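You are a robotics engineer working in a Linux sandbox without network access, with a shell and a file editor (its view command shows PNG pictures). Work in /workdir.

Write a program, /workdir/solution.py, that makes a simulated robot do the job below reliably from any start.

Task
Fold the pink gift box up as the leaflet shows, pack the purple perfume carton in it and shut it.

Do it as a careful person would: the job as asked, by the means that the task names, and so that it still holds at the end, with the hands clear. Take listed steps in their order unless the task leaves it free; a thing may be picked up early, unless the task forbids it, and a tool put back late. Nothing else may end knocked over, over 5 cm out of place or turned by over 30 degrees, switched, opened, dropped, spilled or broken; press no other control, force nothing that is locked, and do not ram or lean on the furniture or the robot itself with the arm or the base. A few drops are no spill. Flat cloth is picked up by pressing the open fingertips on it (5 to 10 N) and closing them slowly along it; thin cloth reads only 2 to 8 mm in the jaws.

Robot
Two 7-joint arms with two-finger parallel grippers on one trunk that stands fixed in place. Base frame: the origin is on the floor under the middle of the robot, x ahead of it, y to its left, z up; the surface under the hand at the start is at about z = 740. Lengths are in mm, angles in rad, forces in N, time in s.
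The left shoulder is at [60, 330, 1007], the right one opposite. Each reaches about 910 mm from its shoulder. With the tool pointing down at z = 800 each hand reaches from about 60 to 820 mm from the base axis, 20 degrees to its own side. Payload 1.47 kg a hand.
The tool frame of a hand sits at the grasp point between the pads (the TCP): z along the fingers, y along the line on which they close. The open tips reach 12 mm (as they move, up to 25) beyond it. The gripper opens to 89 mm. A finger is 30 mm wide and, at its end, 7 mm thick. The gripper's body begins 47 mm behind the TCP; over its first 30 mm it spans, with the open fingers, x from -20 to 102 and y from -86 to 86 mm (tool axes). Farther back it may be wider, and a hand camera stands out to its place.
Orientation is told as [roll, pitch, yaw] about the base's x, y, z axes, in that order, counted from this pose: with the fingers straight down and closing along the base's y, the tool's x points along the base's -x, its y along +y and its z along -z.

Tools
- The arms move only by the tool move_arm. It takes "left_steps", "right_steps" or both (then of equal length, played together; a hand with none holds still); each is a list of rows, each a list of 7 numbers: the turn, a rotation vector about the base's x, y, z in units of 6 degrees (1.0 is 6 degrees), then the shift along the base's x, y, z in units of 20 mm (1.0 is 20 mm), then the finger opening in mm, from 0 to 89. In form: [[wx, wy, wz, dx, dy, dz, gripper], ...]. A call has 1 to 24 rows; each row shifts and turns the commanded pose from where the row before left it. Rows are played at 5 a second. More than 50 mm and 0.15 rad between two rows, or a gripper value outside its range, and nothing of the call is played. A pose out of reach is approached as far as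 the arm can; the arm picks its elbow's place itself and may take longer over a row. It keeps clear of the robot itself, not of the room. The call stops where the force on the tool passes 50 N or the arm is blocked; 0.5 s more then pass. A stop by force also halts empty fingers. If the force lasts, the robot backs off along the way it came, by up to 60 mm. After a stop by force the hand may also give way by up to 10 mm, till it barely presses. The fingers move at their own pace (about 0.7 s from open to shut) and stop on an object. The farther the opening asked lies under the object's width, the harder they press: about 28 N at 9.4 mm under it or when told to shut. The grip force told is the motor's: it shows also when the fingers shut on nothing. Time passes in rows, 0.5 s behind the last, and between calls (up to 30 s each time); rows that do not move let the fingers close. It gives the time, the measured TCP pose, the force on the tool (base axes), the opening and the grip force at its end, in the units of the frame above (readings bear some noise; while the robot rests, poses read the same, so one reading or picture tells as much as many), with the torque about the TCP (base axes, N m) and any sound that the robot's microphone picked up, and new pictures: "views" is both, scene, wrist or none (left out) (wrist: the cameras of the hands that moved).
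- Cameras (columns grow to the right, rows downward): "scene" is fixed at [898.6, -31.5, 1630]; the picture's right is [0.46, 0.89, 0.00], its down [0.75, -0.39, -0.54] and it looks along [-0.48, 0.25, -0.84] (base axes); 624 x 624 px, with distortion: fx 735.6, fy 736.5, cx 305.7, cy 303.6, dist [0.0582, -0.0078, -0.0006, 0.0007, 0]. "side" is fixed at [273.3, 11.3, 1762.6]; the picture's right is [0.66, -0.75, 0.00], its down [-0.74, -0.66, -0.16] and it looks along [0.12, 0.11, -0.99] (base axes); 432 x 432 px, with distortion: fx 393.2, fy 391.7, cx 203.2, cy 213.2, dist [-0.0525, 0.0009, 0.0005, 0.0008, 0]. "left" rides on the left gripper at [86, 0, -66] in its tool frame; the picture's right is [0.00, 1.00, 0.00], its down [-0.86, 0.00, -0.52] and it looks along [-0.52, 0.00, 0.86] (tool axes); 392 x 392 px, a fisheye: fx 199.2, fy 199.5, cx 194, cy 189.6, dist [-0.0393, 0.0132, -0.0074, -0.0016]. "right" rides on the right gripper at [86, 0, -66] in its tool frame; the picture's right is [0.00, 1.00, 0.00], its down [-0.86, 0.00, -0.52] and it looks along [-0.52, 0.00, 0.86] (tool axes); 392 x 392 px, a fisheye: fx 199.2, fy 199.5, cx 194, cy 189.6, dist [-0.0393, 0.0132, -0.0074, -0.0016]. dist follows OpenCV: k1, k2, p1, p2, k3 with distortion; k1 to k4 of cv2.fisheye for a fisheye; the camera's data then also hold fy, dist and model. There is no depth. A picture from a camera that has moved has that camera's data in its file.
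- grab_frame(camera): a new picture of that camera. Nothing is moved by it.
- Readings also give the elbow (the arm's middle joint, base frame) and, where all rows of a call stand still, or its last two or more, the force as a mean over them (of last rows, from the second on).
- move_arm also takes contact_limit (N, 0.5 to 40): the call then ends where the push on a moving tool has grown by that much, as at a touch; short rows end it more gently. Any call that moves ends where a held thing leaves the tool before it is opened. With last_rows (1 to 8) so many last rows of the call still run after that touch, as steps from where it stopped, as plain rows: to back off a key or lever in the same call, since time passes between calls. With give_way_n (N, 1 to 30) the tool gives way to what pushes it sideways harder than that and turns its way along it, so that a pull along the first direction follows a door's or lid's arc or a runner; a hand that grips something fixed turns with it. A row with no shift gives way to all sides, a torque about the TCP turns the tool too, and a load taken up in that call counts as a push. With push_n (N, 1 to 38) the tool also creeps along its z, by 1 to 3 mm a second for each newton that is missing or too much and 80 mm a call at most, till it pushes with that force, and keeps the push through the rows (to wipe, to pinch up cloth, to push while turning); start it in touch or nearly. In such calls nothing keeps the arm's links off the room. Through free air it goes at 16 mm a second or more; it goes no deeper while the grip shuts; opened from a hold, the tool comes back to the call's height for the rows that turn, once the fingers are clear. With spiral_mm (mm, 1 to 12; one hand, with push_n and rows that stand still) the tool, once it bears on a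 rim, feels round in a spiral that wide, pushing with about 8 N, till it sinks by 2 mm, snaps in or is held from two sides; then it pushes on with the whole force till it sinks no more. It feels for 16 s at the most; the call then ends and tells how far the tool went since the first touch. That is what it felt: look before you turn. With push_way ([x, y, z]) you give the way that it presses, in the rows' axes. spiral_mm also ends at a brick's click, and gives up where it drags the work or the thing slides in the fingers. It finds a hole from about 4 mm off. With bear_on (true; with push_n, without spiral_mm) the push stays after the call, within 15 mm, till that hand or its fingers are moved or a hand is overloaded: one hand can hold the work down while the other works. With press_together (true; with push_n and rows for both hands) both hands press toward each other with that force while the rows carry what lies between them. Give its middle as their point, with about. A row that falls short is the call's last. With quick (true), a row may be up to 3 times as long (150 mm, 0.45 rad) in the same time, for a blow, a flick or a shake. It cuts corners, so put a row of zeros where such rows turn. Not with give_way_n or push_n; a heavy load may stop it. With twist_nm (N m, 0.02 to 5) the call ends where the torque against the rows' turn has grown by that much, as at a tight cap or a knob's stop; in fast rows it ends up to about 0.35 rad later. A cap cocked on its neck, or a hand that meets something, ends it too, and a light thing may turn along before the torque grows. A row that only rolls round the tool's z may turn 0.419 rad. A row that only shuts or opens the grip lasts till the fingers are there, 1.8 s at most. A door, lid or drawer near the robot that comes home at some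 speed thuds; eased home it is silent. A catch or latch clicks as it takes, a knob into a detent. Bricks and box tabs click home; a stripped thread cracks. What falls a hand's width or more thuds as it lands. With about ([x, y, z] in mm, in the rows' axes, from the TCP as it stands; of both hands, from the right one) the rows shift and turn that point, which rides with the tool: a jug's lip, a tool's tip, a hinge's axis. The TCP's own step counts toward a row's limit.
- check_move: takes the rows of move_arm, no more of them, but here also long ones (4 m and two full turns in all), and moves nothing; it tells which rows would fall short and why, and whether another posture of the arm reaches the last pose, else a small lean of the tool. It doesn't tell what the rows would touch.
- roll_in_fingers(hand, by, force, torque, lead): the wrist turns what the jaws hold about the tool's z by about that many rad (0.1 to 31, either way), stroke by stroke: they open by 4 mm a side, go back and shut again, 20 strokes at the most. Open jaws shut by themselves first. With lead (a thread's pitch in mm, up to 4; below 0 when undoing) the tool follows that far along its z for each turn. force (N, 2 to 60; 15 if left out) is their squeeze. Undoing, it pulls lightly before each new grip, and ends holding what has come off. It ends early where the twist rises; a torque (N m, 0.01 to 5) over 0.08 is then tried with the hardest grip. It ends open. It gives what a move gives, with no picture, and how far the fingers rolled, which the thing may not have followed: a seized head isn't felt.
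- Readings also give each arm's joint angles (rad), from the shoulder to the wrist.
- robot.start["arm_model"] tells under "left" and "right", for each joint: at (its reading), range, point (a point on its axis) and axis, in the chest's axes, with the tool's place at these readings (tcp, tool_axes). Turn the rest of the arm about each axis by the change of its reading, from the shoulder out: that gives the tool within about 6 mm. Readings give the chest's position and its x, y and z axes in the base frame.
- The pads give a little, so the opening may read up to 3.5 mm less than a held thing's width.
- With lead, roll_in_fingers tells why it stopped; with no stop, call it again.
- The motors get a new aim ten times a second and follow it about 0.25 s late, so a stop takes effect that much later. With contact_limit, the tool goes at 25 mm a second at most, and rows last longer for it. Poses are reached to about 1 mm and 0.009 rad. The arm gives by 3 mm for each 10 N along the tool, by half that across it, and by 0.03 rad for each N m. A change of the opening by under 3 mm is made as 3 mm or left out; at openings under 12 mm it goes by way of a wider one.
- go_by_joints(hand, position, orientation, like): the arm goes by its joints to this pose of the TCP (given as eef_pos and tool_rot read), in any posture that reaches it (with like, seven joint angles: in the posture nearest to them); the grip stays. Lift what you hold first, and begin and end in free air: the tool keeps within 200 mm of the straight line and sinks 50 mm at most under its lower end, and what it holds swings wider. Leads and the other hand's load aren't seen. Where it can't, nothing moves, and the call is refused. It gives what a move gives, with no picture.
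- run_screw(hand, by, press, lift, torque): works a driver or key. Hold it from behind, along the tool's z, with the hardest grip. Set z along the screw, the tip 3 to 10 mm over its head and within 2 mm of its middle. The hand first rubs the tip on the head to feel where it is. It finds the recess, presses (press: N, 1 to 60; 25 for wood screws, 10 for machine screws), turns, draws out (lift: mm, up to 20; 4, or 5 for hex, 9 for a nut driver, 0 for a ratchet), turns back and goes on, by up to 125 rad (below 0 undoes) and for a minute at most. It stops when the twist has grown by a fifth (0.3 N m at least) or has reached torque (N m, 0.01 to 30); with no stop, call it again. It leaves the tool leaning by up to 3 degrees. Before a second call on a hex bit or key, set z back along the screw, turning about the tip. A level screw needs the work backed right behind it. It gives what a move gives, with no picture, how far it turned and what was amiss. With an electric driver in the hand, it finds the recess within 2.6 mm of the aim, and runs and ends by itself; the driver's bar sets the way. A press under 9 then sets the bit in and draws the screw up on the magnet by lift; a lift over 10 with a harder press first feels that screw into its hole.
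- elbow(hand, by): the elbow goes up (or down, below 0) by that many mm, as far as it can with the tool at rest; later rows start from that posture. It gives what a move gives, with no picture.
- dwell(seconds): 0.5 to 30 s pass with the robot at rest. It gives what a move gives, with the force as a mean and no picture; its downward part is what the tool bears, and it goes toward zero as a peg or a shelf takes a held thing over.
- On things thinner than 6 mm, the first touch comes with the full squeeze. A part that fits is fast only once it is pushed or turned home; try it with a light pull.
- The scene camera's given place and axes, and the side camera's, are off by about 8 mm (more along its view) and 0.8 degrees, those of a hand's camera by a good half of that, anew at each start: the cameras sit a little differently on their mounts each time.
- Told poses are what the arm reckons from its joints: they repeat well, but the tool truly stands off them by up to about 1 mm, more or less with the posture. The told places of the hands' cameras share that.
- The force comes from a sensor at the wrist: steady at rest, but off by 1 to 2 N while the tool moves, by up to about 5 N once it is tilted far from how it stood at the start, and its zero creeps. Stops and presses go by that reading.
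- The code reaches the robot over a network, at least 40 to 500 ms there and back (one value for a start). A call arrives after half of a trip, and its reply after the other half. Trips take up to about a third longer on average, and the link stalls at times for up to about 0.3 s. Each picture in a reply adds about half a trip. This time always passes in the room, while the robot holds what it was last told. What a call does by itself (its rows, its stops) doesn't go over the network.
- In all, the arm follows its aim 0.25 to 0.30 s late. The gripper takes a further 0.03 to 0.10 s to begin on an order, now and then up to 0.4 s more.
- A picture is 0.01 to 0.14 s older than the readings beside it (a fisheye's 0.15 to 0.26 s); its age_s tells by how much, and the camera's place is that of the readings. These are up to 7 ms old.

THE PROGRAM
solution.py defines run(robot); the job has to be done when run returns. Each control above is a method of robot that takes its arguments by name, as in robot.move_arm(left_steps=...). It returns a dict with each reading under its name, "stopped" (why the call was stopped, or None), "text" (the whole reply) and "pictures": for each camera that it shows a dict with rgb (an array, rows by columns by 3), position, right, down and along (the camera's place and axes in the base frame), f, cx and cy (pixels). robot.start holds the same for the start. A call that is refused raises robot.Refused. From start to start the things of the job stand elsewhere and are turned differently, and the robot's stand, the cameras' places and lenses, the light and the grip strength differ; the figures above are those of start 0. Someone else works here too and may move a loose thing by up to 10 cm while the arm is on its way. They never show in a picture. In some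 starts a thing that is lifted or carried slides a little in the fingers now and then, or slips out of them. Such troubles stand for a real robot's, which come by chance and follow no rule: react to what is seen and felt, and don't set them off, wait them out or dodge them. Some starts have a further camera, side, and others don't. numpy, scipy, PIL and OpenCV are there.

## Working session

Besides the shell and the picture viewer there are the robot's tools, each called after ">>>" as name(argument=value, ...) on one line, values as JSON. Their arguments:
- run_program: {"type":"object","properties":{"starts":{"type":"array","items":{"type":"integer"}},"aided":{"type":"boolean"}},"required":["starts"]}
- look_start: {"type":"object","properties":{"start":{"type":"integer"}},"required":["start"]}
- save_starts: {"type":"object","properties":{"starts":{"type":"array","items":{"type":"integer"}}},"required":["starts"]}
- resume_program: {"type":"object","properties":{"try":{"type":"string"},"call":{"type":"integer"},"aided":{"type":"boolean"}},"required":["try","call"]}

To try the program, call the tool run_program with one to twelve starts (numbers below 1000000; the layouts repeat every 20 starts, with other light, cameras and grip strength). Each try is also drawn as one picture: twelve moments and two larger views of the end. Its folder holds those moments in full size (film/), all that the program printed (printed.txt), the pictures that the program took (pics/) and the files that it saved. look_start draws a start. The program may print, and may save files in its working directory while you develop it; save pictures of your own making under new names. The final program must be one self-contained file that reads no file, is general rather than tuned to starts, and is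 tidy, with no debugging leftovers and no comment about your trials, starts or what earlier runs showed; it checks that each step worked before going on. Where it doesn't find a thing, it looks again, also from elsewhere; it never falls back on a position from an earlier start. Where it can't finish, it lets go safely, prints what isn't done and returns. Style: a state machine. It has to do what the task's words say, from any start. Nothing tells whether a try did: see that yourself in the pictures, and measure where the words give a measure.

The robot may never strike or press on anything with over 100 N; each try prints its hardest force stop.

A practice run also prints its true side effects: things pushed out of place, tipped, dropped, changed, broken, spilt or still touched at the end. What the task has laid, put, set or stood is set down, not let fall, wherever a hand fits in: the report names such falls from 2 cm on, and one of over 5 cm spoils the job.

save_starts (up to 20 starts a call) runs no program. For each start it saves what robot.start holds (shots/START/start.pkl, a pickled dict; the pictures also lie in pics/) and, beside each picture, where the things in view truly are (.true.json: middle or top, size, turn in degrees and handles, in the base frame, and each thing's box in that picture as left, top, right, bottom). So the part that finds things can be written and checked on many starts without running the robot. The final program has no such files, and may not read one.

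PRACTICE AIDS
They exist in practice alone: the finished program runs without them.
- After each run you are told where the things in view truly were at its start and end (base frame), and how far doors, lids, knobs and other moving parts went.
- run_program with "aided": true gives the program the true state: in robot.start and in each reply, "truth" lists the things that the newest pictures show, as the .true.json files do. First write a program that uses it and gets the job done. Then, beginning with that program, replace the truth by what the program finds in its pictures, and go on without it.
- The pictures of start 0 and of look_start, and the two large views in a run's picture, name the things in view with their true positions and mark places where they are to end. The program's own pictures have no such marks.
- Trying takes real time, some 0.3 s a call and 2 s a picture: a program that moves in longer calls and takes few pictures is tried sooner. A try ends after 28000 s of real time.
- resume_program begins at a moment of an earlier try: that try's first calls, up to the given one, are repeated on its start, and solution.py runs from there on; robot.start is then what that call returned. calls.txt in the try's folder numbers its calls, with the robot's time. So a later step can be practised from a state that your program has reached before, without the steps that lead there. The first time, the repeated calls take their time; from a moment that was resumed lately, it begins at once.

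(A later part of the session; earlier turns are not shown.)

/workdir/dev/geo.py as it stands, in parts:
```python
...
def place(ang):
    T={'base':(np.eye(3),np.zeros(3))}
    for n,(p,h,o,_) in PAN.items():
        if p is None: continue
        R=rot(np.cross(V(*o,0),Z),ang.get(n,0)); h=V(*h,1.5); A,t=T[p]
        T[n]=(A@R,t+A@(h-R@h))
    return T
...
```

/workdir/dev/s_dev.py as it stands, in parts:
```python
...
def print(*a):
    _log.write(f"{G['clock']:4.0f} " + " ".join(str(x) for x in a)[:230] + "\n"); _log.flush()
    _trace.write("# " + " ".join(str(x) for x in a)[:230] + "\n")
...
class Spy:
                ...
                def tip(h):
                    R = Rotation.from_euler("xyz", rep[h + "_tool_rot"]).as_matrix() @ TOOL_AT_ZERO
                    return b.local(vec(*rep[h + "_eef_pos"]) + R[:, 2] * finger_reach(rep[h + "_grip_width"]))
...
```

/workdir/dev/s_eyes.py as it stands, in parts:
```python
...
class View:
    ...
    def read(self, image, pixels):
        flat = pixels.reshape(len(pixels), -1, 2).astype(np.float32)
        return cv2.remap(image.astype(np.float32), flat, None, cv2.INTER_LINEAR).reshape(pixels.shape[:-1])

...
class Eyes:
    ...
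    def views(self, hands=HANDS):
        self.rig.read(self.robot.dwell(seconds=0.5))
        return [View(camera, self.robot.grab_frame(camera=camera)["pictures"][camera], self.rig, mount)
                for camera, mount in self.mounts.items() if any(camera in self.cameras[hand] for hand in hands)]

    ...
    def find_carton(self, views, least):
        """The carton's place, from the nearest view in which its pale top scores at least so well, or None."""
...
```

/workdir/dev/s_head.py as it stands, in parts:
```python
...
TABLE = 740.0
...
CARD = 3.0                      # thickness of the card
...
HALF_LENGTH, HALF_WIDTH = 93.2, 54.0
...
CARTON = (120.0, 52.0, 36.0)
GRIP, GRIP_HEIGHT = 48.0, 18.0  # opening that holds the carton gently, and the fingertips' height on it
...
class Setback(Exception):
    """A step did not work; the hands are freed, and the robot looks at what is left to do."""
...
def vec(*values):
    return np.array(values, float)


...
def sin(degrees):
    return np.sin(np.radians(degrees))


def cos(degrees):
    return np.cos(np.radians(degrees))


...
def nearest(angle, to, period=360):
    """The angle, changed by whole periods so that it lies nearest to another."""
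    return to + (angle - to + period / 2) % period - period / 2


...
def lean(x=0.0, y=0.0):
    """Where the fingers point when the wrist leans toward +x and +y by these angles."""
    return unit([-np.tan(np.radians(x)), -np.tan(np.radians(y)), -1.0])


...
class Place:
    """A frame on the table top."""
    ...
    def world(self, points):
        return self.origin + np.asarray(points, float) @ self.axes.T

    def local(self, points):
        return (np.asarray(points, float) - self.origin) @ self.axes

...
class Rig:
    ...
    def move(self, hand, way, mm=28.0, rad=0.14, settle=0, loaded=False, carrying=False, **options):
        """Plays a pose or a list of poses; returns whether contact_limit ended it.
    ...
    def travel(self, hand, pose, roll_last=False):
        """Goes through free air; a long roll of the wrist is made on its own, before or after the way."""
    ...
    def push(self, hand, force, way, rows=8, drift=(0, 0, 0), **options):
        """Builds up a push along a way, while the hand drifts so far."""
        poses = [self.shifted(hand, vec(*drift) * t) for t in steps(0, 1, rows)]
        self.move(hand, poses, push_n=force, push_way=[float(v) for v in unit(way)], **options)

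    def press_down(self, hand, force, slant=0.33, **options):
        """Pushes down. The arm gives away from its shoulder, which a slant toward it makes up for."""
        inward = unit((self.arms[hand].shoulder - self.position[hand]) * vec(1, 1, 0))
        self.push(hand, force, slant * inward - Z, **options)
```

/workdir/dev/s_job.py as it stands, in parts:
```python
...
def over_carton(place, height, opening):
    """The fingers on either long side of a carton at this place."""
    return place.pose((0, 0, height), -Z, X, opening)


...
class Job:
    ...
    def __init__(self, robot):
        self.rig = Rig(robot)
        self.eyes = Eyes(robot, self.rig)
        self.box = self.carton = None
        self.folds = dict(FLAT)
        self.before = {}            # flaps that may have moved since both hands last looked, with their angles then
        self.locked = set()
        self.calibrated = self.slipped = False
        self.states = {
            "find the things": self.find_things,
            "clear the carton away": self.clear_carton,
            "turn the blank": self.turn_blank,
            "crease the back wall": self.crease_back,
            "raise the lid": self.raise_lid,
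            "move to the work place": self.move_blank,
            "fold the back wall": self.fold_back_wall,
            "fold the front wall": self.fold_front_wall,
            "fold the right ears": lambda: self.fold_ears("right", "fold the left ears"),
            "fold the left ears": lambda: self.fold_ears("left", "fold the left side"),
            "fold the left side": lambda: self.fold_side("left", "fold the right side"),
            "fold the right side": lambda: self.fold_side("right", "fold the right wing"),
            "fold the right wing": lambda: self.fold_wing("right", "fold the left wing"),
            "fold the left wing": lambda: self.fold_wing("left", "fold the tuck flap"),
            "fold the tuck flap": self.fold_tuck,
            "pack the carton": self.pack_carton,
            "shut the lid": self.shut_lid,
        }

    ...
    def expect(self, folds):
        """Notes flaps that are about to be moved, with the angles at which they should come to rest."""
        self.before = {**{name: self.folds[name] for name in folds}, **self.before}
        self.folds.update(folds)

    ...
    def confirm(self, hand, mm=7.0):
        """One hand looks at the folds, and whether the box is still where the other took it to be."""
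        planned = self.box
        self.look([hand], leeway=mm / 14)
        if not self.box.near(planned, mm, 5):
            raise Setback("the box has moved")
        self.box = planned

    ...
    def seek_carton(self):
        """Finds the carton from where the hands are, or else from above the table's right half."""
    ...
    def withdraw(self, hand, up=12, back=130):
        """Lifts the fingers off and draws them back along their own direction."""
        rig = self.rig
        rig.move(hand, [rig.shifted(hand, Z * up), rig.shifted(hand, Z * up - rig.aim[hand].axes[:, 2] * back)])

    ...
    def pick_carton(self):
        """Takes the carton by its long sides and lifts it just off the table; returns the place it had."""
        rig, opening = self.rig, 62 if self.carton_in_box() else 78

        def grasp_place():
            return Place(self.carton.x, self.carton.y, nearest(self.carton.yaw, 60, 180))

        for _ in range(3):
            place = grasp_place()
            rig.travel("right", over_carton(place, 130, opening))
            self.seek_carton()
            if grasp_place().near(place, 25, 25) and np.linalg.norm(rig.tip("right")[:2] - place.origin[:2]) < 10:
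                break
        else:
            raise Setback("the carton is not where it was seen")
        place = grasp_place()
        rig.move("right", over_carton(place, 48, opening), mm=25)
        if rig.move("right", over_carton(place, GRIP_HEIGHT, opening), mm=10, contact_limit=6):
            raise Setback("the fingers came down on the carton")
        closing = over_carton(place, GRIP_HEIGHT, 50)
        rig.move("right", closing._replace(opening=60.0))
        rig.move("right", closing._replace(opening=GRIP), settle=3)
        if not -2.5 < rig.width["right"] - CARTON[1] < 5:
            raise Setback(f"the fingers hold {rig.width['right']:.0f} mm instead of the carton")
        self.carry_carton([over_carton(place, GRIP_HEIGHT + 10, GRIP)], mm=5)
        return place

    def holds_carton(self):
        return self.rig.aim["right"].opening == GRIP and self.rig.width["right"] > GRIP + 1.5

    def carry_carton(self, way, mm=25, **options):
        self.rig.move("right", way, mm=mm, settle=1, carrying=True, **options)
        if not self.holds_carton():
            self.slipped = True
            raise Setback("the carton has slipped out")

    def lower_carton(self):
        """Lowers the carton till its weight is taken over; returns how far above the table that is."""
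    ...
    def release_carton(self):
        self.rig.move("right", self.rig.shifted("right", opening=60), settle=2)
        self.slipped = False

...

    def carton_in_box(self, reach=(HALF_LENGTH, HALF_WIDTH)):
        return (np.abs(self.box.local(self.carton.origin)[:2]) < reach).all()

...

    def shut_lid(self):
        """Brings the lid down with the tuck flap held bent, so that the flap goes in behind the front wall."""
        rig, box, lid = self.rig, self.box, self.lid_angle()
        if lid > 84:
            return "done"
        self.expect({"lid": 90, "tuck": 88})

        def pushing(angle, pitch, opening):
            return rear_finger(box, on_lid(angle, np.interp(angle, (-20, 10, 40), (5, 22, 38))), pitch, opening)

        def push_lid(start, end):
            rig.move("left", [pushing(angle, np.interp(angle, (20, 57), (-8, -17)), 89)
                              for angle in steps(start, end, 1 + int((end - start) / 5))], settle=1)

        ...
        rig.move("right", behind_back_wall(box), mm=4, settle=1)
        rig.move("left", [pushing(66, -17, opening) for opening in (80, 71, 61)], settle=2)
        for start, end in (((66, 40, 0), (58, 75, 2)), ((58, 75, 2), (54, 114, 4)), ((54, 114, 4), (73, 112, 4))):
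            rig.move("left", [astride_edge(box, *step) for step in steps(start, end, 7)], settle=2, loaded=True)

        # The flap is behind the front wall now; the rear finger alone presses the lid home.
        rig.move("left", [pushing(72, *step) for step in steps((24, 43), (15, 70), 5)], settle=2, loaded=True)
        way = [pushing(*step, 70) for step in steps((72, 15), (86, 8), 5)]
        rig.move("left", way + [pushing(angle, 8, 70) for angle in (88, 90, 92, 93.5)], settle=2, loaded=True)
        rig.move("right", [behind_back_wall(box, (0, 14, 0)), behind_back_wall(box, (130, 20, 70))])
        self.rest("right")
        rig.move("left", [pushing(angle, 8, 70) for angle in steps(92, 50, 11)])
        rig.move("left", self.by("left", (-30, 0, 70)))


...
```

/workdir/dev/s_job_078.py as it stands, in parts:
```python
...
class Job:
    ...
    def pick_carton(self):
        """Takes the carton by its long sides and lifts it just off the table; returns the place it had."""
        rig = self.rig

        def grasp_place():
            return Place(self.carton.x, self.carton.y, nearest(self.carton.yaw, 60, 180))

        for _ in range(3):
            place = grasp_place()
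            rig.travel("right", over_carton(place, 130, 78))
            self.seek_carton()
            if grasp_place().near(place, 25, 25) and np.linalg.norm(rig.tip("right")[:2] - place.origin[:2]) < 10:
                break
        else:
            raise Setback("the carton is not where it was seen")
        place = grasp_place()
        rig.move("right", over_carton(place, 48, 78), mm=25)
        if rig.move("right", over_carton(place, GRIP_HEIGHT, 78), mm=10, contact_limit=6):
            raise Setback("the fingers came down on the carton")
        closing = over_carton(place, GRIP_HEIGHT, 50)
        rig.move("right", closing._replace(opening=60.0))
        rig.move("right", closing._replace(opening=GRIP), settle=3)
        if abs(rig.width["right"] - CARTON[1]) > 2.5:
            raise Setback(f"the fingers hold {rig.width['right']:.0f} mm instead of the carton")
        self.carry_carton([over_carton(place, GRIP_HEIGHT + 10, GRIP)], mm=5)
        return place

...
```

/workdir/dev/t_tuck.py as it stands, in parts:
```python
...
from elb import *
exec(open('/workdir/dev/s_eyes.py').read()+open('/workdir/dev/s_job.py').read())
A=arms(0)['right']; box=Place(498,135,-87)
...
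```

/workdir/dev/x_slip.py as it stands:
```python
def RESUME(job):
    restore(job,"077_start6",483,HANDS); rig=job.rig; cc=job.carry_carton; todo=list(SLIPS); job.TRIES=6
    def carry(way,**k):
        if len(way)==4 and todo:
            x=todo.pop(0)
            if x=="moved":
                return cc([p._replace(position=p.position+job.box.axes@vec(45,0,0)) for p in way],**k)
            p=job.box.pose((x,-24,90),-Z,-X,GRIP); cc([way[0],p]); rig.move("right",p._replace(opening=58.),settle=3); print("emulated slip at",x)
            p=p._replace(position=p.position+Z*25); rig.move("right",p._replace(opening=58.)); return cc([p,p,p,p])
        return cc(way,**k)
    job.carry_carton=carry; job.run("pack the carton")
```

```bash
cd /workdir && d=$(ls -d runs/* | tail -1); echo $d; cat $d/log.txt | cut -c1-160; cut -c1-90 $d/trace.txt | grep -v "^#" | sed -n 10,40p
```

```text
runs/082_start6
   0 == pack the carton c0 real 0
 952    carton None [0.24, 0.22] (460.0, -266.0, 758.0, 46.0, 0)
 960    carton (461,-265,46) [0.23, 0.97] (460.0, -266.0, 758.0, 46.0, 0)
 964    carton (460,-267,45) [0.24, 1.0] (460.0, -266.0, 758.0, 46.0, 0)
 976    look1 c20 (465,133,-85) d[-0.  0.] 192/208 err[-1.8 -0.2]-0.1 front=90 back=89 lid=-28 tuck=45 Lfe=82 Lbe=84 Lw=94 LA=89 LB=93 LC=87 Rfe=81 Rbe=85 Rw=93
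 980 emulated slip at 66
 983 pack the carton: the carton has slipped out
 994    look2 c32 (463,130,-86) d[ 2. -1.] 339/379 err[-1.1  0.4]-0.1   
 996    carton (444,105,-83) [0.64, 0.42] (442.0, 100.0, 786.0, 94.0, 27)
 998    carton None [0.64, 0.42] (442.0, 100.0, 786.0, 94.0, 27)
1006    carton (439,102,88) [0.65, 0.59] (442.0, 100.0, 786.0, 94.0, 27)
1034    look2 c59 (483,156,-85) d[-24.  21.] 396/416 err[-0.7 -1.2]0.8   
1036    carton (460,128,-85) [0.88, 0.8] (460.0, 130.0, 761.0, 94.0, 0)
1036 == shut the lid c62 real 146
1094    stop: stopped in row 11 (left hand): the held thing left the tool; the commanded pose is now the measured one
1102    look2 c93 (457,159,-80) d[ -6. -25.] 320/356 err[-0.2 -0.6]-0.0 lid=30 tuck=88 BAD tuck=88/64 
1150    stop: stopped in row 11 (left hand): the held thing left the tool; the commanded pose is now the measured one
1156    look2 c121 (422,157,-76) d[ -4. -35.] 292/319 err[-0.3 -0.1]0.4 lid=90 BAD tuck=88/64 lid=90/28 
1156 Done: the box is folded up, packed and shut.
c21 978.8 carry/carry_carton r [ 66.6 -23.6  90.1] F[ 0.2 -0.3 -2.7] w52.0 q[ 36  23  11 1
c22 980.3 pack_carton/carry r [ 66.1 -24.5  92.2] F[ 0.1  0.3 -0.3] w57.7 q[ 36  23  11 10
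c23 981.2 pack_carton/carry r [ 66.4 -24.5 115.5] F[ 0.2 -0.  -0.9] w57.7 q[ 36  21  11 10
c24 982.9 carry/carry_carton r [ 66.1 -23.6 115.7] F[ 0.1 -0.2 -0.6] w47.6 q[ 36  21  11 1
c25 984.5 RESUME/free_hands r [ 65.9 -23.5 121.7] F[-0.2 -0.3 -0.3] w75.7 q[ 36  21  11 10
c26 986.2 free_hands/withdraw r [ 66.7 -23.8 223.5] F[ 0.2  0.2 -0.8] w75.7 q[ 35  16  12 
c27 987.1 RESUME/free_hands r [ 66.6 -23.6 223.8] F[-0.1 -0.1 -0.7] w75.7 q[ 35  16  12  9
c28 988.6 travel/glide r [185.2 -66.1 225.2] F[-0.2  0.2 -0.5] w0.0 q[ 25 -12   5 128  17 
c29 992.6 travel/by_joints r [184.4 -66.  225.2] F[ 0.1 -0.5 -0.8] w0.0 q[ 28 -12   4 128 
c39 1002.9 travel/by_joints r [183.2 -61.1 225.3] F[ 0.4 -0.  -0.6] w0.0 q[ 32 -12   0 128
c40 1005.4 travel/glide r [ 24.1 -21.1 130.4] F[ 0.7  0.1 -0.1] w61.9 q[ 42  25   8  96  -
c44 1008.7 pack_carton/pick_carton r [ 26.9 -26.   48.2] F[ 0.4 -0.1 -0.3] w61.9 q[ 43  31
c45 1011.4 pack_carton/pick_carton r [ 25.6 -25.9  16.9] F[ 0.   0.  -0.5] w61.9 q[ 43  34
c46 1012.2 pack_carton/pick_carton r [ 26.3 -26.6  19.8] F[ 0.5  0.3 -0.6] w59.3 q[ 43  34
c47 1014.4 pack_carton/pick_carton r [ 26.3 -26.3  19.5] F[0.3 0.6 2.2] w54.9 q[ 43  34   
c48 1015.7 carry/carry_carton r [ 26.5 -26.7  27.7] F[ 0.   0.1 -3.6] w54.9 q[ 43  33   6 
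c49 1017.0 carry/carry_carton r [-0.4 -6.4 48.9] F[ 0.3 -0.  -3.1] w54.9 q[ 43  37   8  92
c50 1019.7 carry/carry_carton r [-0.5 -5.6 19.3] F[ 1.5 -1.5  3.5] w54.9 q[ 43  40   8  92
c51 1021.5 lower_carton/push r [-0.5 -5.6 19.2] F[ 1.4 -0.9  3.4] w54.9 q[ 43  40   8  92 
c52 1023.0 pack_carton/release_carton r [-0.2 -6.4 17. ] F[ 0.1 -0.1 -0.3] w59.5 q[ 43  40
c53 1023.8 release_carton/arrive r [-0.2 -6.4 17. ] F[ 0.3  0.1 -0.7] w59.5 q[ 43  40   8 
c54 1025.8 RESUME/pack_carton r [ -0.4 -36.8 146.7] F[ 0.1  0.1 -0.5] w59.5 q[ 43  26  10 
c55 1028.7 travel/glide r [186.4 -59.3 226.5] F[-0.  -0.2  0. ] w0.0 q[ 28 -12   3 128  16
c56 1032.6 travel/by_joints r [185.5 -60.6 224.9] F[ 0.5 -0.  -0.4] w0.0 q[ 29 -12   2 128
c63 1040.0 travel/glide r [172.8 -95.4 112.4] F[-0.3  0.1  0. ] w0.0 q[ 26   1  -4 146  87
c64 1041.8 RESUME/shut_lid r [ 41.5 -85.8  41.5] F[0.3 0.2 0. ] w0.0 q[ 37  23   3 129 109
c65 1043.5 RESUME/shut_lid r [ 42.1 -71.2  42.6] F[-0.2  0.  -0.3] w0.0 q[ 36  24   3 127 
c66 1046.4 travel/glide l [ 28.9  72.3 212.3] F[-0.2  0.4 -0.6] w88.9 q[  5  17  16  96   
c67 1048.8 RESUME/shut_lid l [ 30.6  74.1 139.9] F[-0.2  0.  -0.2] w88.9 q[  5  21  15 102
c68 1052.5 shut_lid/push_lid l [ 29.8 -28.9 121.3] F[0.1 1.7 2.6] w88.9 q[  6   9  17 122 
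c69 1054.8 RESUME/shut_lid r [192.6 -84.6 151.5] F[ 0.1 -0.1 -0.3] w0.0 q[ 24  -4  -6 145 
```

```bash
cd /workdir && cut -c1-88 runs/082_start6/trace.txt | grep -v "^#" | sed -n 41,60p; echo; for d in runs/077_*; do echo $d $(grep -E "look2|carton \(" $d/log.txt | tail -3 | cut -c1-50 | tr -s ' '); grep "shut_lid" $d/trace.txt | grep " l " | tail -4 | head -2 | cut -c1-88; done
```

```text
c70 1056.9 shut_lid/push_lid l [ 29.6 -45.7 100.3] F[-0.9  3.7  4.6] w89.7 q[  6  12  17
c71 1057.8 push_lid/arrive l [ 29.6 -45.8 100.4] F[-0.9  3.5  4.7] w89.7 q[  6  12  17 1
c72 1061.7 travel/by_joints r [192.5 -84.2 151.9] F[ 0.3  0.7 -0.3] w0.0 q[ 24  -4  -6 1
c73 1063.6 travel/by_joints r [148.1  88.6 110.1] F[ 0.1 -0.3  0.4] w0.0 q[ 42  39 -32  
c74 1065.7 RESUME/shut_lid r [17.7 82.7 40.1] F[ 0.   0.3 -0.4] w0.0 q[ 48  52 -25  81  
c75 1067.3 RESUME/shut_lid r [18.6 68.6 39.9] F[ 0.1  0.2 -0.6] w0.0 q[ 49  50 -25  85  
c76 1069.0 RESUME/shut_lid l [ 30.3 -39.9  91.1] F[-0.5 -2.8  4.3] w61.1 q[  6  14  17 1
c77 1069.9 shut_lid/arrive l [ 30.4 -39.8  91.1] F[-0.6 -2.8  4.3] w61.1 q[  6  14  17 1
c78 1072.5 RESUME/shut_lid l [ 29.7 -28.3  91.9] F[ 0.8 -3.8  1.8] w54.3 q[  8   5  17 1
c79 1075.0 RESUME/shut_lid l [ 29.2 -17.3  91.8] F[-1.8 -5.7  3.6] w40.0 q[  9   1  17 1
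c80 1077.5 RESUME/shut_lid l [ 30.4 -19.9  75.9] F[-2.7 -1.1 15.9] w42.1 q[  8   0  15 1
c81 1080.1 RESUME/shut_lid l [ 30.1 -38.6  75.2] F[-1.2  2.3  8.1] w73.6 q[ 10  -1  18 1
c82 1082.9 RESUME/shut_lid l [ 32.4 -43.5  63. ] F[ 1.6 -1.7 19.1] w85.5 q[ 10   3  19 1
c83 1085.0 RESUME/shut_lid r [147.6  87.6 111.1] F[ 0.   0.  -0.1] w0.0 q[ 41  39 -31  9
c84 1087.3 travel/glide r [184.7 -82.2 224.4] F[ 0.   0.3 -0.5] w0.0 q[ 70 -11 -34 126  
c85 1090.8 travel/by_joints r [183.6 -83.  225.5] F[-0.3 -0.1 -0.4] w0.0 q[ 38  -9  -4 1
c86 1093.5 RESUME/shut_lid l [ 29.9 -30.   93.3] F[ 0.2 -0.4  0.7] w69.2 q[  9  -1  18 1
c87 1094.4 RESUME/shut_lid l [ 29.3 -31.2  95.4] F[-0.8  1.   0.2] w69.7 q[  9  -1  18 1
c88 1095.7 RESUME/shut_lid l [ -1.  -30.9 165.6] F[-0.5  0.4  0.2] w68.9 q[  8 -12  15 1
c89 1098.4 travel/glide l [-193.   -51.7  224.6] F[-0.4  0.5 -0.6] w0.0 q[ -7 -21  -4 13

runs/077_start1 1052 look2 c546 (465,135,-86) d[-1. 1.] 352/37 1054 carton (460,133,-86) [0.8, 0.86] (459.0, 1 1117 look2 c577 (462,137,-90) d[-2. -3.] 318/34
c566 1097.5 <module>/shut_lid l [ 30.6 -43.8  68.5] F[0.1 0.5 0.3] w69.6 q[ 10  -1  22 1
c567 1100.3 <module>/shut_lid l [ 30.9 -47.7  49.9] F[ 2.2 -0.1  3. ] w69.6 q[ 10   3  2
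runs/077_start10 1105 carton (412,-269,62) [0.23, 0.97, 0.23] (4 1122 carton (411,-271,62) [0.86, 0.93, 0.3] (41 1172 carton (460,132,-88) [0.99, 0.99, 0.95] (4
c548 1223.8 <module>/shut_lid l [ 29.5 -43.2  69.4] F[0.  0.2 0.1] w69.6 q[ 10  -2  22 1
c549 1227.0 <module>/shut_lid l [ 29.7 -47.8  50.4] F[ 0.5 -0.5  2.5] w69.6 q[ 11   3  2
runs/077_start14 1009 look2 c523 (464,136,-88) d[-0. 0.] 360/38 1012 carton (460,135,-88) [0.83, 0.74] (459.0, 1076 look2 c553 (462,138,-89) d[-3. -2.] 337/35
c543 1056.6 <module>/shut_lid l [ 30.2 -43.4  68.9] F[-0.6  0.3  0. ] w70.4 q[  9  -2  2
c544 1059.5 <module>/shut_lid l [ 30.5 -47.6  50. ] F[-0.6 -0.5  2.5] w70.8 q[ 10   3  2
runs/077_start15 1009 look2 c508 (469,134,-86) d[-1. 0.] 361/38 1012 carton (462,133,-86) [0.84, 0.82] (462.0, 1073 look2 c538 (466,135,-85) d[-2. -3.] 310/32
c528 1055.3 <module>/shut_lid l [ 29.7 -42.7  68.4] F[2.  1.4 1. ] w69.9 q[ 11  -1  21 1
c529 1058.2 <module>/shut_lid l [ 29.9 -47.2  49.9] F[ 1.6 -0.   3.2] w69.9 q[ 11   4  2
runs/077_start16 929 look2 c490 (467,138,-87) d[-0. 0.] 346/38 931 carton (462,139,-88) [0.78, 0.82] (461.0, 989 look2 c520 (463,141,-92) d[-3. -4.] 310/33
c510 970.4 <module>/shut_lid l [ 29.8 -43.7  68.5] F[-0.1 -0.2  0.5] w70.0 q[ 10  -1  22
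c511 973.2 <module>/shut_lid l [ 29.6 -47.7  49.6] F[-0.4  0.   3.5] w70.0 q[ 10   3  21
runs/077_start18 1063 look2 c535 (467,136,-87) d[0. 0.] 306/333 1066 carton (461,136,-88) [0.71, 0.78] (460.0, 1129 look2 c565 (463,135,-88) d[ 0. -4.] 279/30
c555 1109.8 <module>/shut_lid l [ 29.7 -42.6  70. ] F[0.2 1.5 1.7] w70.0 q[ 10  -1  21 1
c556 1112.7 <module>/shut_lid l [ 29.6 -48.4  50.1] F[-0.  -0.3  2.8] w70.0 q[ 11   3  2
runs/077_start6 995 look2 c513 (465,133,-85) d[0. 1.] 345/375 998 carton (460,121,-85) [0.83, 0.87] (459.0, 1060 look2 c544 (463,130,-89) d[ 2. -2.] 340/37
c533 1039.6 <module>/shut_lid l [ 30.5 -43.1  68.7] F[-0.2  0.4 -0.5] w69.9 q[ 11  -1  2
c534 1042.6 <module>/shut_lid l [ 30.8 -48.2  49.8] F[0.9 0.4 4.5] w70.5 q[ 11   4  21 1
runs/077_start7 1208 look2 c526 (460,135,-88) d[-0. -0.] 367/38 1211 carton (455,135,-88) [0.86, 0.79] (455.0, 1284 look2 c556 (456,137,-87) d[-2. -3.] 305/32
c546 1261.7 <module>/shut_lid l [ 29.6 -43.   68.7] F[ 0.1 -1.1 -0.3] w69.8 q[  9  -3  2
c547 1264.9 <module>/shut_lid l [ 29.8 -47.4  49.5] F[ 0.6 -1.6  3.3] w70.1 q[ 10   2  2
```

```bash
cd /workdir && tail -12 runs/077_start6/log.txt | cut -c1-130; grep -E "carton" runs/077_start6/trace.txt | grep -v "^#" | tail -14 | cut -c1-95; python3 - <<'E'
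import glob,re,numpy as np
for f in sorted(glob.glob('/workdir/runs/0[67]*/log.txt')):
    L=open(f).read().splitlines()
    for i,l in enumerate(L):
        if '== shut the lid' in l and i>2:
            try:
                b=[m for m in L[:i] if 'look2' in m][-1]; c=[m for m in L[:i] if 'carton (' in m][-1]
                bx,by,ba=map(float,re.search(r'\((-?\d+),(-?\d+),(-?\d+)\)',b).groups()); cx,cy,ca=map(float,re.search(r'\((-?\d+),(-?\d+),(-?\d+)\)',c).groups())
                a=np.radians(ba); dx,dy=cx-bx,cy-by
                print(f.split('/')[3], round(dx*np.cos(a)+dy*np.sin(a)), round(-dx*np.sin(a)+dy*np.cos(a)), round((ca-ba+90)%180-90), end=' | ')
            except Exception as e: pass
E
```

```text
 924    look1 c468 (465,133,-85) d[-1.  0.] 160/166 err[-0.6 -0.1]-0.2   
 950    look2 c483 (465,133,-85) d[-1. -0.] 342/366 err[-1.7 -0.3]-0.0 lid=-26 tuck=45  
 950 == pack the carton c483 real 2608
 953    carton None [0.24, 0.23] (460.0, -266.0, 758.0, 46.0, 0)
 961    carton (461,-265,46) [0.24, 0.98] (460.0, -266.0, 758.0, 46.0, 0)
 965    carton (460,-267,46) [0.24, 1.0] (460.0, -266.0, 758.0, 46.0, 0)
 977    look1 c503 (465,133,-85) d[-0.  0.] 195/209 err[-1.8 -0.1]-0.1   
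 995    look2 c513 (465,133,-85) d[0. 1.] 345/375 err[-0.6  0.1]0.0   
 998    carton (460,121,-85) [0.83, 0.87] (459.0, 119.0, 761.0, 95.0, 0)
 998 == shut the lid c516 real 2707
1060    look2 c544 (463,130,-89) d[ 2. -2.] 340/376 err[-0.3 -0. ]0.3 lid=90 tuck=88  
1060 Done: the box is folded up, packed and shut.
c73 118.5 clear_carton/set_carton_down r [ 430.9 -220.5   18.4] F[ 0.1 -0.2 -2.2] w52.0 q[ 20  
c74 120.0 clear_carton/set_carton_down r [ 431.  -220.4   19.8] F[0.2 0.3 0.4] w59.5 q[ 20   9 
c75 122.0 clear_carton/withdraw r [ 431.4 -220.7  150.4] F[ 0.1  0.5 -0.4] w59.5 q[ 20  -8 -10 
c496 966.9 pack_carton/pick_carton r [397.1 -39.6  48. ] F[ 0.1 -0.1 -0.6] w77.5 q[ 18   5  -9 
c497 968.8 pack_carton/pick_carton r [398.  -39.4  17.4] F[-0.  -0.2 -0.7] w77.5 q[ 18  10  -9 
c498 970.2 pack_carton/pick_carton r [398.  -39.5  19.9] F[ 0.1  0.1 -0.7] w59.5 q[ 18   8  -9 
c499 972.2 pack_carton/pick_carton r [397.5 -38.6  18.5] F[-0.2 -1.1  2.1] w52.0 q[ 18   9  -9 
c500 973.6 pick_carton/carry_carton r [398.  -39.3  28. ] F[ 0.1 -0.2 -3.2] w52.0 q[ 18   7  -9
c501 976.1 pack_carton/carry_carton r [214.4 -30.4  28.9] F[ 0.1 -0.1 -2.8] w52.0 q[ 26  16   6
c504 981.4 pack_carton/carry_carton r [-0.1 -5.6 84.2] F[ 0.3 -0.3 -3. ] w52.0 q[ 40  35  11  9
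c505 983.5 pack_carton/carry_carton r [-0.2 -6.3 33. ] F[ 0.2  0.3 -2.8] w52.0 q[ 41  39  11  9
c506 984.7 pack_carton/set_carton_down r [-0.2 -6.  31.4] F[ 0.6  0.2 -2.2] w52.0 q[ 41  39  11
c507 986.2 pack_carton/set_carton_down r [ 0.6 -6.2 32.8] F[ 0.3  0.1 -0.4] w59.5 q[ 40  39  11
c508 988.2 <module>/pack_carton r [ -0.3 -36.6 163.3] F[ 0.2 -0.  -0.3] w59.5 q[ 40  25  14  91
065_start1 2 -4 0 | 065_start11 4 -6 -1 | 065_start13 5 -5 1 | 065_start3 -3 -5 -1 | 065_start4 0 -5 -1 | 065_start5 6 -6 -1 | 065_start9 -1 -7 0 | 068_start0 2 -5 0 | 068_start12 1 -5 0 | 068_start15 1 -7 0 | 068_start17 1 -5 -1 | 068_start19 1 -8 -2 | 068_start2 1 -6 1 | 068_start6 2 -6 1 | 068_start8 3 -5 1 | 077_start1 2 -5 0 | 077_start10 3 -3 0 | 077_start14 1 -4 0 | 077_start15 1 -7 0 | 077_start16 -1 -5 -1 | 077_start18 0 -6 -1 | 077_start6 12 -6 0 | 077_start7 0 -5 0 | 078_start6 11 -17 2 | 
```

```bash
cd /workdir && python3 - <<'E'
p='dev/s_job.py'; s=open(p).read()
def rep(a,b):
    global s
    assert s.count(a)==1,(a,s.count(a)); s=s.replace(a,b)
rep("rig, opening = self.rig, 62 if self.carton_in_box() else 78","rig = self.rig")
rep("over_carton(place, 130, opening)","over_carton(place, 130, 78)")
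rep("over_carton(place, 48, opening)","over_carton(place, 48, 78)")
rep("over_carton(place, GRIP_HEIGHT, opening)","over_carton(place, GRIP_HEIGHT, 78)")
rep("""        if not -2.5 < rig.width["right"] - CARTON[1] < 5:
""","""        if abs(rig.width["right"] - CARTON[1]) > 2.5:
""")
a=s.index("    def carton_in_box("); b=s.index("    def shut_lid(")
s=s[:a]+'''    def carton_in_box(self):
        return (np.abs(self.box.local(self.carton.origin)[:2]) < (HALF_LENGTH, HALF_WIDTH)).all()

    def pack_carton(self):
        """Carries the carton low over the table, lifts it over the side wall and sets it down on the base."""
        self.seek_carton()
        if self.carton_in_box():
            return "centre the carton"
        box, home = self.box, self.pick_carton()

        def pose(x, y, height):
            return box.pose((x, y, height), -Z, -X, GRIP)

        try:
            self.carry_carton([pose(215, -30, GRIP_HEIGHT + 10)])
            self.confirm("left")
            self.carry_carton([pose(185, -30, 92), pose(0, -24, 92), pose(0, -6, 86), pose(0, -6, 64)])
            if self.lower_carton() > 30:
                self.carry_carton([pose(0, -24, 125)])
                raise Setback("the carton does not go into the box")
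        except Setback:
            if self.holds_carton():
                self.carry_carton([over_carton(home, self.rig.tip("right")[2] - TABLE, GRIP)])
            raise
        self.release_carton()
        self.rig.move("right", [self.by("right", (0, 0, 50)), self.by("right", (0, -30, 130))])

    def centre_carton(self):
        """Slides the carton to the box's middle if it leans, or lies in the way of the wings or the tuck flap."""
        rig, box = self.rig, self.box
        self.seek_carton()
        if not self.carton_in_box():
            return "pack the carton"
        carton = Place(self.carton.x, self.carton.y, nearest(self.carton.yaw, box.yaw, 180))
        corners = box.local(carton.world(vec(*product((-1, 1), (-1, 1), (0,))) * CARTON / 2))
        level = not self.slipped or self.eyes.find_carton(self.eyes.views(), 0.72) is not None
        if level and np.abs(corners[:, 0]).max() < 77 and corners[:, 1].min() > -43:
            return "shut the lid"

        def on_wall(height):
            return box.pose((-89, -12, height), lean(x=-22), -X)

        def on_carton(place, height):
            return place.pose((0, 0, height), lean(y=-8), -Y, 40)

        rig.travel("left", on_wall(150))
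        rig.move("left", on_wall(63), settle=1)
        rig.press_down("left", 20, bear_on=True)
        rig.travel("right", on_carton(carton, 150))
        rig.move("right", on_carton(carton, 100), settle=1)
        rig.push("right", 10, -Z, rows=24)
        height = rig.tip("right")[2] - TABLE
        rig.move("right", on_carton(box, height), mm=2, settle=2, push_n=10, push_way=[0.0, 0.0, -1.0])
        self.withdraw("right", back=90)
        self.withdraw("left")

'''+s[b:]
rep('''            "shut the lid": self.shut_lid,
''','''            "centre the carton": self.centre_carton,
            "shut the lid": self.shut_lid,
''')
rep("""        if lid > 84:
            return "done"
""","""        if lid > 84 and "lid" in self.locked:
            return "done"
""")
rep("""(88, 90, 92, 93.5)], settle=2, loaded=True)
""","""(88, 90, 92, 93.5)], settle=2, loaded=True)
        if rig.tip("left")[2] < TABLE + 55:
            self.locked.add("lid")
        else:
            self.expect({"lid": 30, "tuck": 64})
""")
open(p,'w').write(s)
E
dev/build s_eyes.py "SLIPS=[66]
$(cat dev/x_slip.py)"
```

```text
(no output)
```

>>> resume_program(try="077_start6", call=483, aided=true)

```text
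start 6: the program ran to its end; ended at 1314 s after 199 calls; force stops 0; side effects: none; picture: runs/083_start6/film.png
truly, at the start (base frame, mm): pink gift box middle [421.0, 216.0, 741.0], turned -59.0 degrees; purple perfume carton middle [470.0, -132.0, 758.0], turned 45.0 degrees; pink gift box inside top [424.0, 218.0, 743.0], turned -59.0 degrees; pink gift box left lid wing middle [505.0, 386.0, 741.0], turned to 0.0 degrees (shut 90.0, open 0.0); pink gift box left back ear middle [429.0, 354.0, 741.0], turned to 0.0 degrees (shut 90.0, open 0.0); pink gift box lid middle [557.0, 299.0, 741.0], turned to -0.0 degrees (shut 90.0, open 0.0); pink gift box tuck flap middle [621.0, 339.0, 741.0], turned to 0.0 degrees (shut 90.0, open 0.0); pink gift box right inner wall middle [514.0, 63.0, 741.0], turned to 0.0 degrees (shut 90.0, open 0.0); pink gift box back wall middle [489.0, 258.0, 741.0], turned to -0.0 degrees (shut 90.0, open 0.0); pink gift box left wall top middle [342.0, 344.0, 741.0], turned to 0.0 degrees (shut 90.0, open 0.0); pink gift box right wall top middle [499.0, 88.0, 741.0], turned to 0.0 degrees (shut 90.0, open 0.0); pink gift box left outer wall middle [358.0, 319.0, 741.0], turned to -0.0 degrees (shut 90.0, open 0.0); pink gift box left inner wall middle [327.0, 369.0, 741.0], turned to 0.0 degrees (shut 90.0, open 0.0); gift box leaflet middle [756.0, 103.0, 873.0], turned -107.0 degrees; pink gift box right outer wall middle [483.0, 114.0, 741.0], turned to -0.0 degrees (shut 90.0, open 0.0); pink gift box right front ear middle [412.0, 78.0, 741.0], turned to -0.0 degrees (shut 90.0, open 0.0)
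truly, at the end (base frame, mm): pink gift box middle [465.0, 156.0, 741.0], turned -89.0 degrees; purple perfume carton middle [445.0, 116.0, 789.0], turned 91.0 degrees; pink gift box inside top [469.0, 156.0, 743.0], turned -89.0 degrees; pink gift box lid middle [544.0, 157.0, 841.0], turned to -28.3 degrees (shut 90.0, open 0.0); pink gift box tuck flap middle [561.0, 157.0, 909.0], turned to 45.3 degrees (shut 90.0, open 0.0); pink gift box left lid wing middle [526.0, 238.0, 851.0], turned to 92.8 degrees (shut 90.0, open 0.0); pink gift box right lid wing middle [528.0, 75.0, 851.0], turned to 91.6 degrees (shut 90.0, open 0.0); pink gift box front wall middle [411.0, 156.0, 768.0], turned to 89.9 degrees (shut 90.0, open 0.0); pink gift box left wall top middle [464.0, 247.0, 794.0], turned to 92.8 degrees (shut 90.0, open 0.0); pink gift box right wall top middle [465.0, 66.0, 794.0], turned to 93.1 degrees (shut 90.0, open 0.0); pink gift box back wall middle [519.0, 157.0, 768.0], turned to 90.0 degrees (shut 90.0, open 0.0); pink gift box left inner wall middle [464.0, 243.0, 768.0], turned to 86.4 degrees (shut 90.0, open 0.0); pink gift box right inner wall middle [465.0, 70.0, 768.0], turned to 86.2 degrees (shut 90.0, open 0.0); pink gift box left outer wall middle [464.0, 250.0, 768.0], turned to 89.5 degrees (shut 90.0, open 0.0); pink gift box right outer wall middle [466.0, 63.0, 768.0], turned to 89.5 degrees (shut 90.0, open 0.0); gift box leaflet middle [756.0, 103.0, 873.0], turned -107.0 degrees
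truly, parts that move: pink gift box left lid wing turns from 90 (shut) to 0 (open) degrees: 0 at the start, 0 to 92.9 on the way, 92.8 at the end; pink gift box left back ear turns from 90 (shut) to 0 (open) degrees: 0 at the start, 0 to 0 on the way, 0 at the end; pink gift box lid turns from 90 (shut) to 0 (open) degrees: -0 at the start, -28.5 to -0 on the way, -28.3 at the end; pink gift box tuck flap turns from 90 (shut) to 0 (open) degrees: 0 at the start, 0 to 45.3 on the way, 45.3 at the end; pink gift box right inner wall turns from 90 (shut) to 0 (open) degrees: 0 at the start, 0 to 86.2 on the way, 86.2 at the end; pink gift box back wall turns from 90 (shut) to 0 (open) degrees: -0 at the start, -0 to 90 on the way, 90 at the end; pink gift box left wall top turns from 90 (shut) to 0 (open) degrees: 0 at the start, 0 to 92.8 on the way, 92.8 at the end; pink gift box right wall top turns from 90 (shut) to 0 (open) degrees: 0 at the start, 0 to 93.1 on the way, 93.1 at the end
```

```bash
cd /workdir && d=$(ls -d runs/* | tail -1); echo $d; cat $d/log.txt | cut -c1-160 | tail -n +6; grep -E "centre_carton|press_down" $d/trace.txt | sed -E 's/q\[[^]]*\]//' | cut -c1-150
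```

```text
runs/083_start6
 980 emulated slip at 66
 983 pack the carton: the carton has slipped out
 994    look2 c32 (464,157,-89) d[-24.   2.] 353/383 err[-0.7  0.1]-0.0   
 996    carton (447,131,-86) [0.67, 0.31] (443.0, 125.0, 787.0, 89.0, 28)
 996 == centre the carton c35 real 75
 998    carton (447,131,-86) [0.67, 0.31] (443.0, 125.0, 787.0, 89.0, 28)
1000    carton None [0.67, 0.31] (443.0, 125.0, 787.0, 89.0, 28)
1040    look2 c59 (464,157,-89) d[-0.  0.] 375/396 err[-1.   0.3]-0.1   
1043    carton (448,125,-84) [0.6, 0.4] (443.0, 120.0, 788.0, 89.0, 29)
1045    carton None [0.6, 0.4] (443.0, 120.0, 788.0, 89.0, 29)
1087    look2 c83 (464,157,-89) d[-0. -0.] 379/404 err[-1.  -0.1]-0.0   
1089    carton (448,125,-85) [0.6, 0.39] (444.0, 120.0, 788.0, 90.0, 29)
1091    carton None [0.6, 0.39] (444.0, 120.0, 788.0, 90.0, 29)
1132    look2 c107 (464,157,-89) d[-0.  0.] 383/404 err[-1.3  0.2]-0.1   
1134    carton (448,126,-84) [0.61, 0.39] (444.0, 121.0, 788.0, 90.0, 29)
1136    carton None [0.61, 0.39] (444.0, 121.0, 788.0, 90.0, 29)
1178    look2 c131 (464,157,-89) d[0. 0.] 381/405 err[-1.2 -0.7]-0.2   
1180    carton (448,125,-84) [0.62, 0.39] (444.0, 120.0, 788.0, 90.0, 29)
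1182    carton None [0.62, 0.39] (444.0, 120.0, 788.0, 90.0, 29)
1226    look2 c155 (465,157,-89) d[-0.  0.] 385/410 err[-1.3 -0.5]-0.2   
1229    carton (448,123,-84) [0.62, 0.38] (444.0, 117.0, 788.0, 91.0, 30)
1231    carton None [0.62, 0.38] (444.0, 117.0, 788.0, 91.0, 30)
1275    look2 c179 (465,157,-89) d[0. 0.] 379/404 err[-1.2 -0.3]-0.2   
1277    carton (448,123,-84) [0.63, 0.37] (444.0, 117.0, 788.0, 91.0, 30)
1279    carton None [0.63, 0.37] (444.0, 117.0, 788.0, 91.0, 30)
1314 Not done: centre the carton, shut the lid.
c43 1003.4 RESUME/centre_carton l [-89.1 -12.2  62.8] F[-0.3  0.6 -0.3] w0.0  | o [213.2 -53.  225.3] F[-0.1  0.2 -0.6]
c44 1005.7 press_down/push l [-89.4 -14.   56.2] F[ 1.4 -3.5 22.6] w0.0  | o [213.4 -53.2 225.4] F[ 0.3 -0.3 -0.5]
c47 1014.5 RESUME/centre_carton r [ 25.8 -18.2  98.2] F[ 0.2 -0.   0. ] w40.0  | o [-89.5 -13.8  56.2] F[ 1.3 -3.4 22.6]
c48 1020.0 centre_carton/push r [ 25.4 -16.6  57.8] F[0.6 0.1 4.9] w42.4  | o [-89.5 -13.8  56.2] F[ 1.3 -3.  22.2]
c49 1024.9 RESUME/centre_carton r [-1.9 -1.8 39.9] F[-0.4 -0.9  5. ] w38.5  | o [-89.6 -13.8  56.2] F[ 1.4 -3.1 21.9]
c50 1026.7 centre_carton/withdraw r [  1.  -15.1 137.6] F[-0.  -0.3 -0.1] w40.8  | o [-89.6 -13.7  56.2] F[ 1.3 -3.2 22.4]
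c52 1029.6 centre_carton/withdraw l [-140.2  -19.6  177.5] F[-0.5  0.8 -0.5] w0.0  | o [  0.9 -14.6 137.1] F[ 0.3 -0.  -0.2]
c67 1049.6 RESUME/centre_carton l [-89.4 -12.3  62.5] F[-0.3  0.6 -0.5] w0.0  | o [189.5 -52.  225.3] F[ 0.   0.2 -0.2]
c68 1051.8 press_down/push l [-90.  -14.5  56. ] F[ 1.2 -3.1 22.2] w0.0  | o [189.7 -52.3 225.4] F[ 0.   0.3 -0.4]
c71 1060.5 RESUME/centre_carton r [ 32.1 -18.1  98.3] F[-0.1  0.2 -0.5] w40.0  | o [-90.  -14.4  55.9] F[-0.2 -4.7 23.2]
c72 1066.5 centre_carton/push r [ 29.4 -16.5  58.5] F[-2.1  0.4  4.9] w37.2  | o [-90.  -14.4  55.9] F[-0.2 -4.4 22.8]
c73 1071.2 RESUME/centre_carton r [-0.  -1.1 40.8] F[-0.2 -1.4  7.3] w38.5  | o [-90.  -14.2  55.9] F[-0.2 -4.1 22.8]
c74 1073.0 centre_carton/withdraw r [  1.9 -13.6 137. ] F[ 0.   0.  -0.3] w40.3  | o [-90.  -14.3  55.9] F[-0.2 -4.5 23.3]
c76 1075.8 centre_carton/withdraw l [-140.2  -18.8  177.8] F[-0.7  0.6 -0.6] w0.0  | o [  2.1 -13.2 136.6] F[ 0.2  0.2 -0.1]
c91 1095.2 RESUME/centre_carton l [-89.6 -12.8  62.7] F[ 0.   0.7 -0.5] w0.0  | o [189.3 -52.2 224.8] F[ 0.3  0.3 -0.6]
c92 1097.5 press_down/push l [-90.2 -14.1  55.8] F[ 1.3 -3.4 22.5] w0.0  | o [189.3 -52.5 225.1] F[ 0.3  0.1 -0.3]
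c95 1106.2 RESUME/centre_carton r [ 32.4 -17.4  99.8] F[ 0.4  0.1 -0.4] w40.0  | o [-90.2 -14.1  55.8] F[ 0.4 -2.4 21.9]
c96 1112.2 centre_carton/push r [ 29.1 -16.5  57.9] F[-1.9  0.   7.6] w38.5  | o [-90.2 -14.   55.8] F[ 0.5 -2.1 21.7]
c97 1116.6 RESUME/centre_carton r [-0.3 -2.  41. ] F[ 0.2 -1.5  7.4] w39.3  | o [-90.3 -13.9  55.8] F[ 0.6 -2.  21.6]
c98 1118.3 centre_carton/withdraw r [  2.7 -13.5 135.5] F[ 0.1  0.4 -1. ] w41.1  | o [-90.3 -14.   55.8] F[ 0.6 -2.2 21.5]
c100 1121.2 centre_carton/withdraw l [-140.8  -19.7  176.8] F[-0.4  0.6 -0.1] w0.0  | o [  2.3 -13.4 135.7] F[-0.1  0.2 -0.6]
c115 1140.3 RESUME/centre_carton l [-89.  -12.1  61.9] F[-0.1  0.5 -0.1] w0.0  | o [189.4 -52.5 225.2] F[ 0.2 -0.1 -0.8]
c116 1142.6 press_down/push l [-90.3 -14.7  55.9] F[ 0.1 -4.  21.4] w0.0  | o [189.5 -52.9 225.4] F[-0.  -0.2 -0.5]
c119 1151.4 RESUME/centre_carton r [ 30.7 -18.1 100.2] F[ 0.2  0.2 -0.4] w40.0  | o [-90.4 -14.6  55.8] F[ 0.1 -4.7 23.5]
c120 1157.3 centre_carton/push r [ 28.  -16.1  57.6] F[-2.3  1.3  5.8] w38.0  | o [-90.4 -14.5  55.8] F[ 0.3 -4.7 23.4]
c121 1161.8 RESUME/centre_carton r [-0.4 -2.5 40.6] F[ 0.4 -1.3  8.5] w38.5  | o [-90.4 -14.5  55.8] F[ 0.1 -4.4 22.9]
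c122 1163.5 centre_carton/withdraw r [  3.6 -15.1 135.4] F[ 0.3  0.1 -0.6] w40.8  | o [-90.4 -14.5  55.8] F[ 0.1 -4.5 22.6]
c124 1167.0 centre_carton/withdraw l [-139.1  -19.   176.8] F[ 0.   0.6 -0.1] w0.0  | o [  3.3 -14.3 135.2] F[ 0.1 -0.  -0.9]
c139 1186.9 RESUME/centre_carton l [-89.6 -12.7  62.1] F[ 0.1  0.2 -0.1] w0.0  | o [189.1 -51.5 224.5] F[ 0.3  0.5 -0.6]
c140 1189.2 press_down/push l [-89.5 -14.6  56.2] F[ 1.5 -3.3 22.3] w0.0  | o [189.3 -51.9 224.6] F[ 0.2  0.4 -0.5]
c143 1198.7 RESUME/centre_carton r [ 31.8 -17.7 100.3] F[ 0.3  0.2 -0.2] w40.0  | o [-89.6 -14.4  56.2] F[ 1.5 -3.  22.4]
c144 1204.2 centre_carton/push r [ 30.9 -15.9  58.4] F[0.2 0.7 5.6] w42.4  | o [-89.6 -14.4  56.2] F[ 1.4 -2.9 21.9]
c145 1209.4 RESUME/centre_carton r [-2.8 -1.3 38.4] F[-4.1 -0.1  3.2] w38.7  | o [-89.5 -14.4  56.2] F[ 1.4 -2.9 22.1]
c146 1211.8 centre_carton/withdraw r [  2.1 -13.7 133.8] F[-0.1 -0.2 -0.4] w40.0  | o [-89.6 -14.4  56.2] F[ 1.5 -2.6 21.5]
c148 1215.3 centre_carton/withdraw l [-138.6  -18.7  177. ] F[-0.1  0.3 -0.2] w0.0  | o [  2.1 -13.5 133.3] F[-0.  -0.1 -0.1]
c163 1235.6 RESUME/centre_carton l [-88.9 -12.1  62.8] F[-0.2  0.3 -0.2] w0.0  | o [189.3 -52.2 224.5] F[-0.3 -0.3 -0.3]
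c164 1237.9 press_down/push l [-89.6 -14.1  56.2] F[ 2.  -2.4 20.7] w0.0  | o [189.5 -52.5 224.6] F[-0.1  0.1 -0.5]
c167 1247.5 RESUME/centre_carton r [ 34.8 -17.4  99.5] F[-0.1  0.1 -0.3] w40.0  | o [-89.8 -14.   56.1] F[ 2.1 -3.1 22.8]
c168 1253.5 centre_carton/push r [ 30.6 -16.2  57.5] F[-3.7  2.   4.7] w38.0  | o [-89.8 -14.   56.1] F[ 1.9 -3.2 22.8]
c169 1258.2 RESUME/centre_carton r [ 1.1 -1.  39.3] F[-0.8 -0.9  7.1] w39.5  | o [-89.8 -14.   56.1] F[ 1.9 -2.9 22.6]
c170 1260.6 centre_carton/withdraw r [  3.6 -12.8 134.4] F[-0.2 -0.2 -0.2] w40.8  | o [-89.8 -14.   56.1] F[ 1.8 -3.2 23.2]
c172 1264.2 centre_carton/withdraw l [-138.   -17.9  176.5] F[ 0.2  0.4 -0.3] w0.0  | o [  3.4 -12.4 134.2] F[ 0.   0.2 -0.2]
c187 1283.6 RESUME/centre_carton l [-89.8 -12.5  63.7] F[ 0.   0.3 -0.2] w0.0  | o [188.7 -51.8 224.7] F[ 0.2 -0.2 -0.8]
c188 1285.9 press_down/push l [-90.4 -15.   56.1] F[ 1.7 -2.4 20.9] w0.0  | o [188.8 -52.1 224.9] F[ 0.1 -0.2 -0.5]
c191 1294.6 RESUME/centre_carton r [ 34.4 -17.3 101.2] F[ 0.   0.3 -0.3] w40.0  | o [-90.5 -14.8  56.1] F[ 1.6 -2.1 20.7]
c192 1300.1 centre_carton/push r [ 33.7 -15.7  59.9] F[0.4 0.6 4.8] w42.4  | o [-90.5 -14.8  56.1] F[ 1.6 -1.9 20.5]
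c193 1305.0 RESUME/centre_carton r [-1.1 -1.2 37.8] F[-0.3 -0.7  7.8] w42.4  | o [-90.5 -14.8  56.1] F[ 1.4 -1.7 20.3]
c194 1306.6 centre_carton/withdraw r [  1.2 -14.5 131.5] F[ 0.4  0.5 -1. ] w40.0  | o [-90.5 -14.8  56. ] F[ 1.7 -1.7 19.7]
c197 1311.0 centre_carton/withdraw l [-138.3  -19.2  177.9] F[-0.1  0.2 -0.3] w0.0  | o [  0.2 -14.  132.7] F[-0.1  0.2 -0.4]
```

```bash
cd /workdir && python3 - <<'E'
p='dev/s_job.py'; s=open(p).read()
def rep(a,b):
    global s
    assert s.count(a)==1,(a,s.count(a)); s=s.replace(a,b)
rep('''        rig.travel("left", on_wall(150))
''','''        def over_wall(x, height):
            return box.pose((x, corners[:, 1].mean(), height), lean(x=10), -Y)

        rig.travel("left", on_wall(150))
''')
rep('''        rig.travel("right", on_carton(carton, 150))
        rig.move("right", on_carton(carton, 100), settle=1)
        rig.push("right", 10, -Z, rows=24)
        height = rig.tip("right")[2] - TABLE
        rig.move("right", on_carton(box, height), mm=2, settle=2, push_n=10, push_way=[0.0, 0.0, -1.0])
''','''        if level:
            top = CARD + CARTON[2]
            rig.travel("right", on_carton(carton, 150))
            rig.move("right", on_carton(carton, top + 8), settle=1)
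            rig.push("right", 10, -Z)
            rig.move("right", on_carton(box, rig.tip("right")[2] - TABLE), mm=2, settle=2, push_n=10)
        else:                                                    # its raised end is pushed off the wall's top
            rig.travel("right", over_wall(165, 150))
            rig.move("right", over_wall(165, 61), settle=1)
            rig.move("right", over_wall(80, 61), mm=5, settle=2, loaded=True)
''')
open(p,'w').write(s)
E
dev/build s_eyes.py "SLIPS=[66]
$(cat dev/x_slip.py)"
```

```text
(no output)
```

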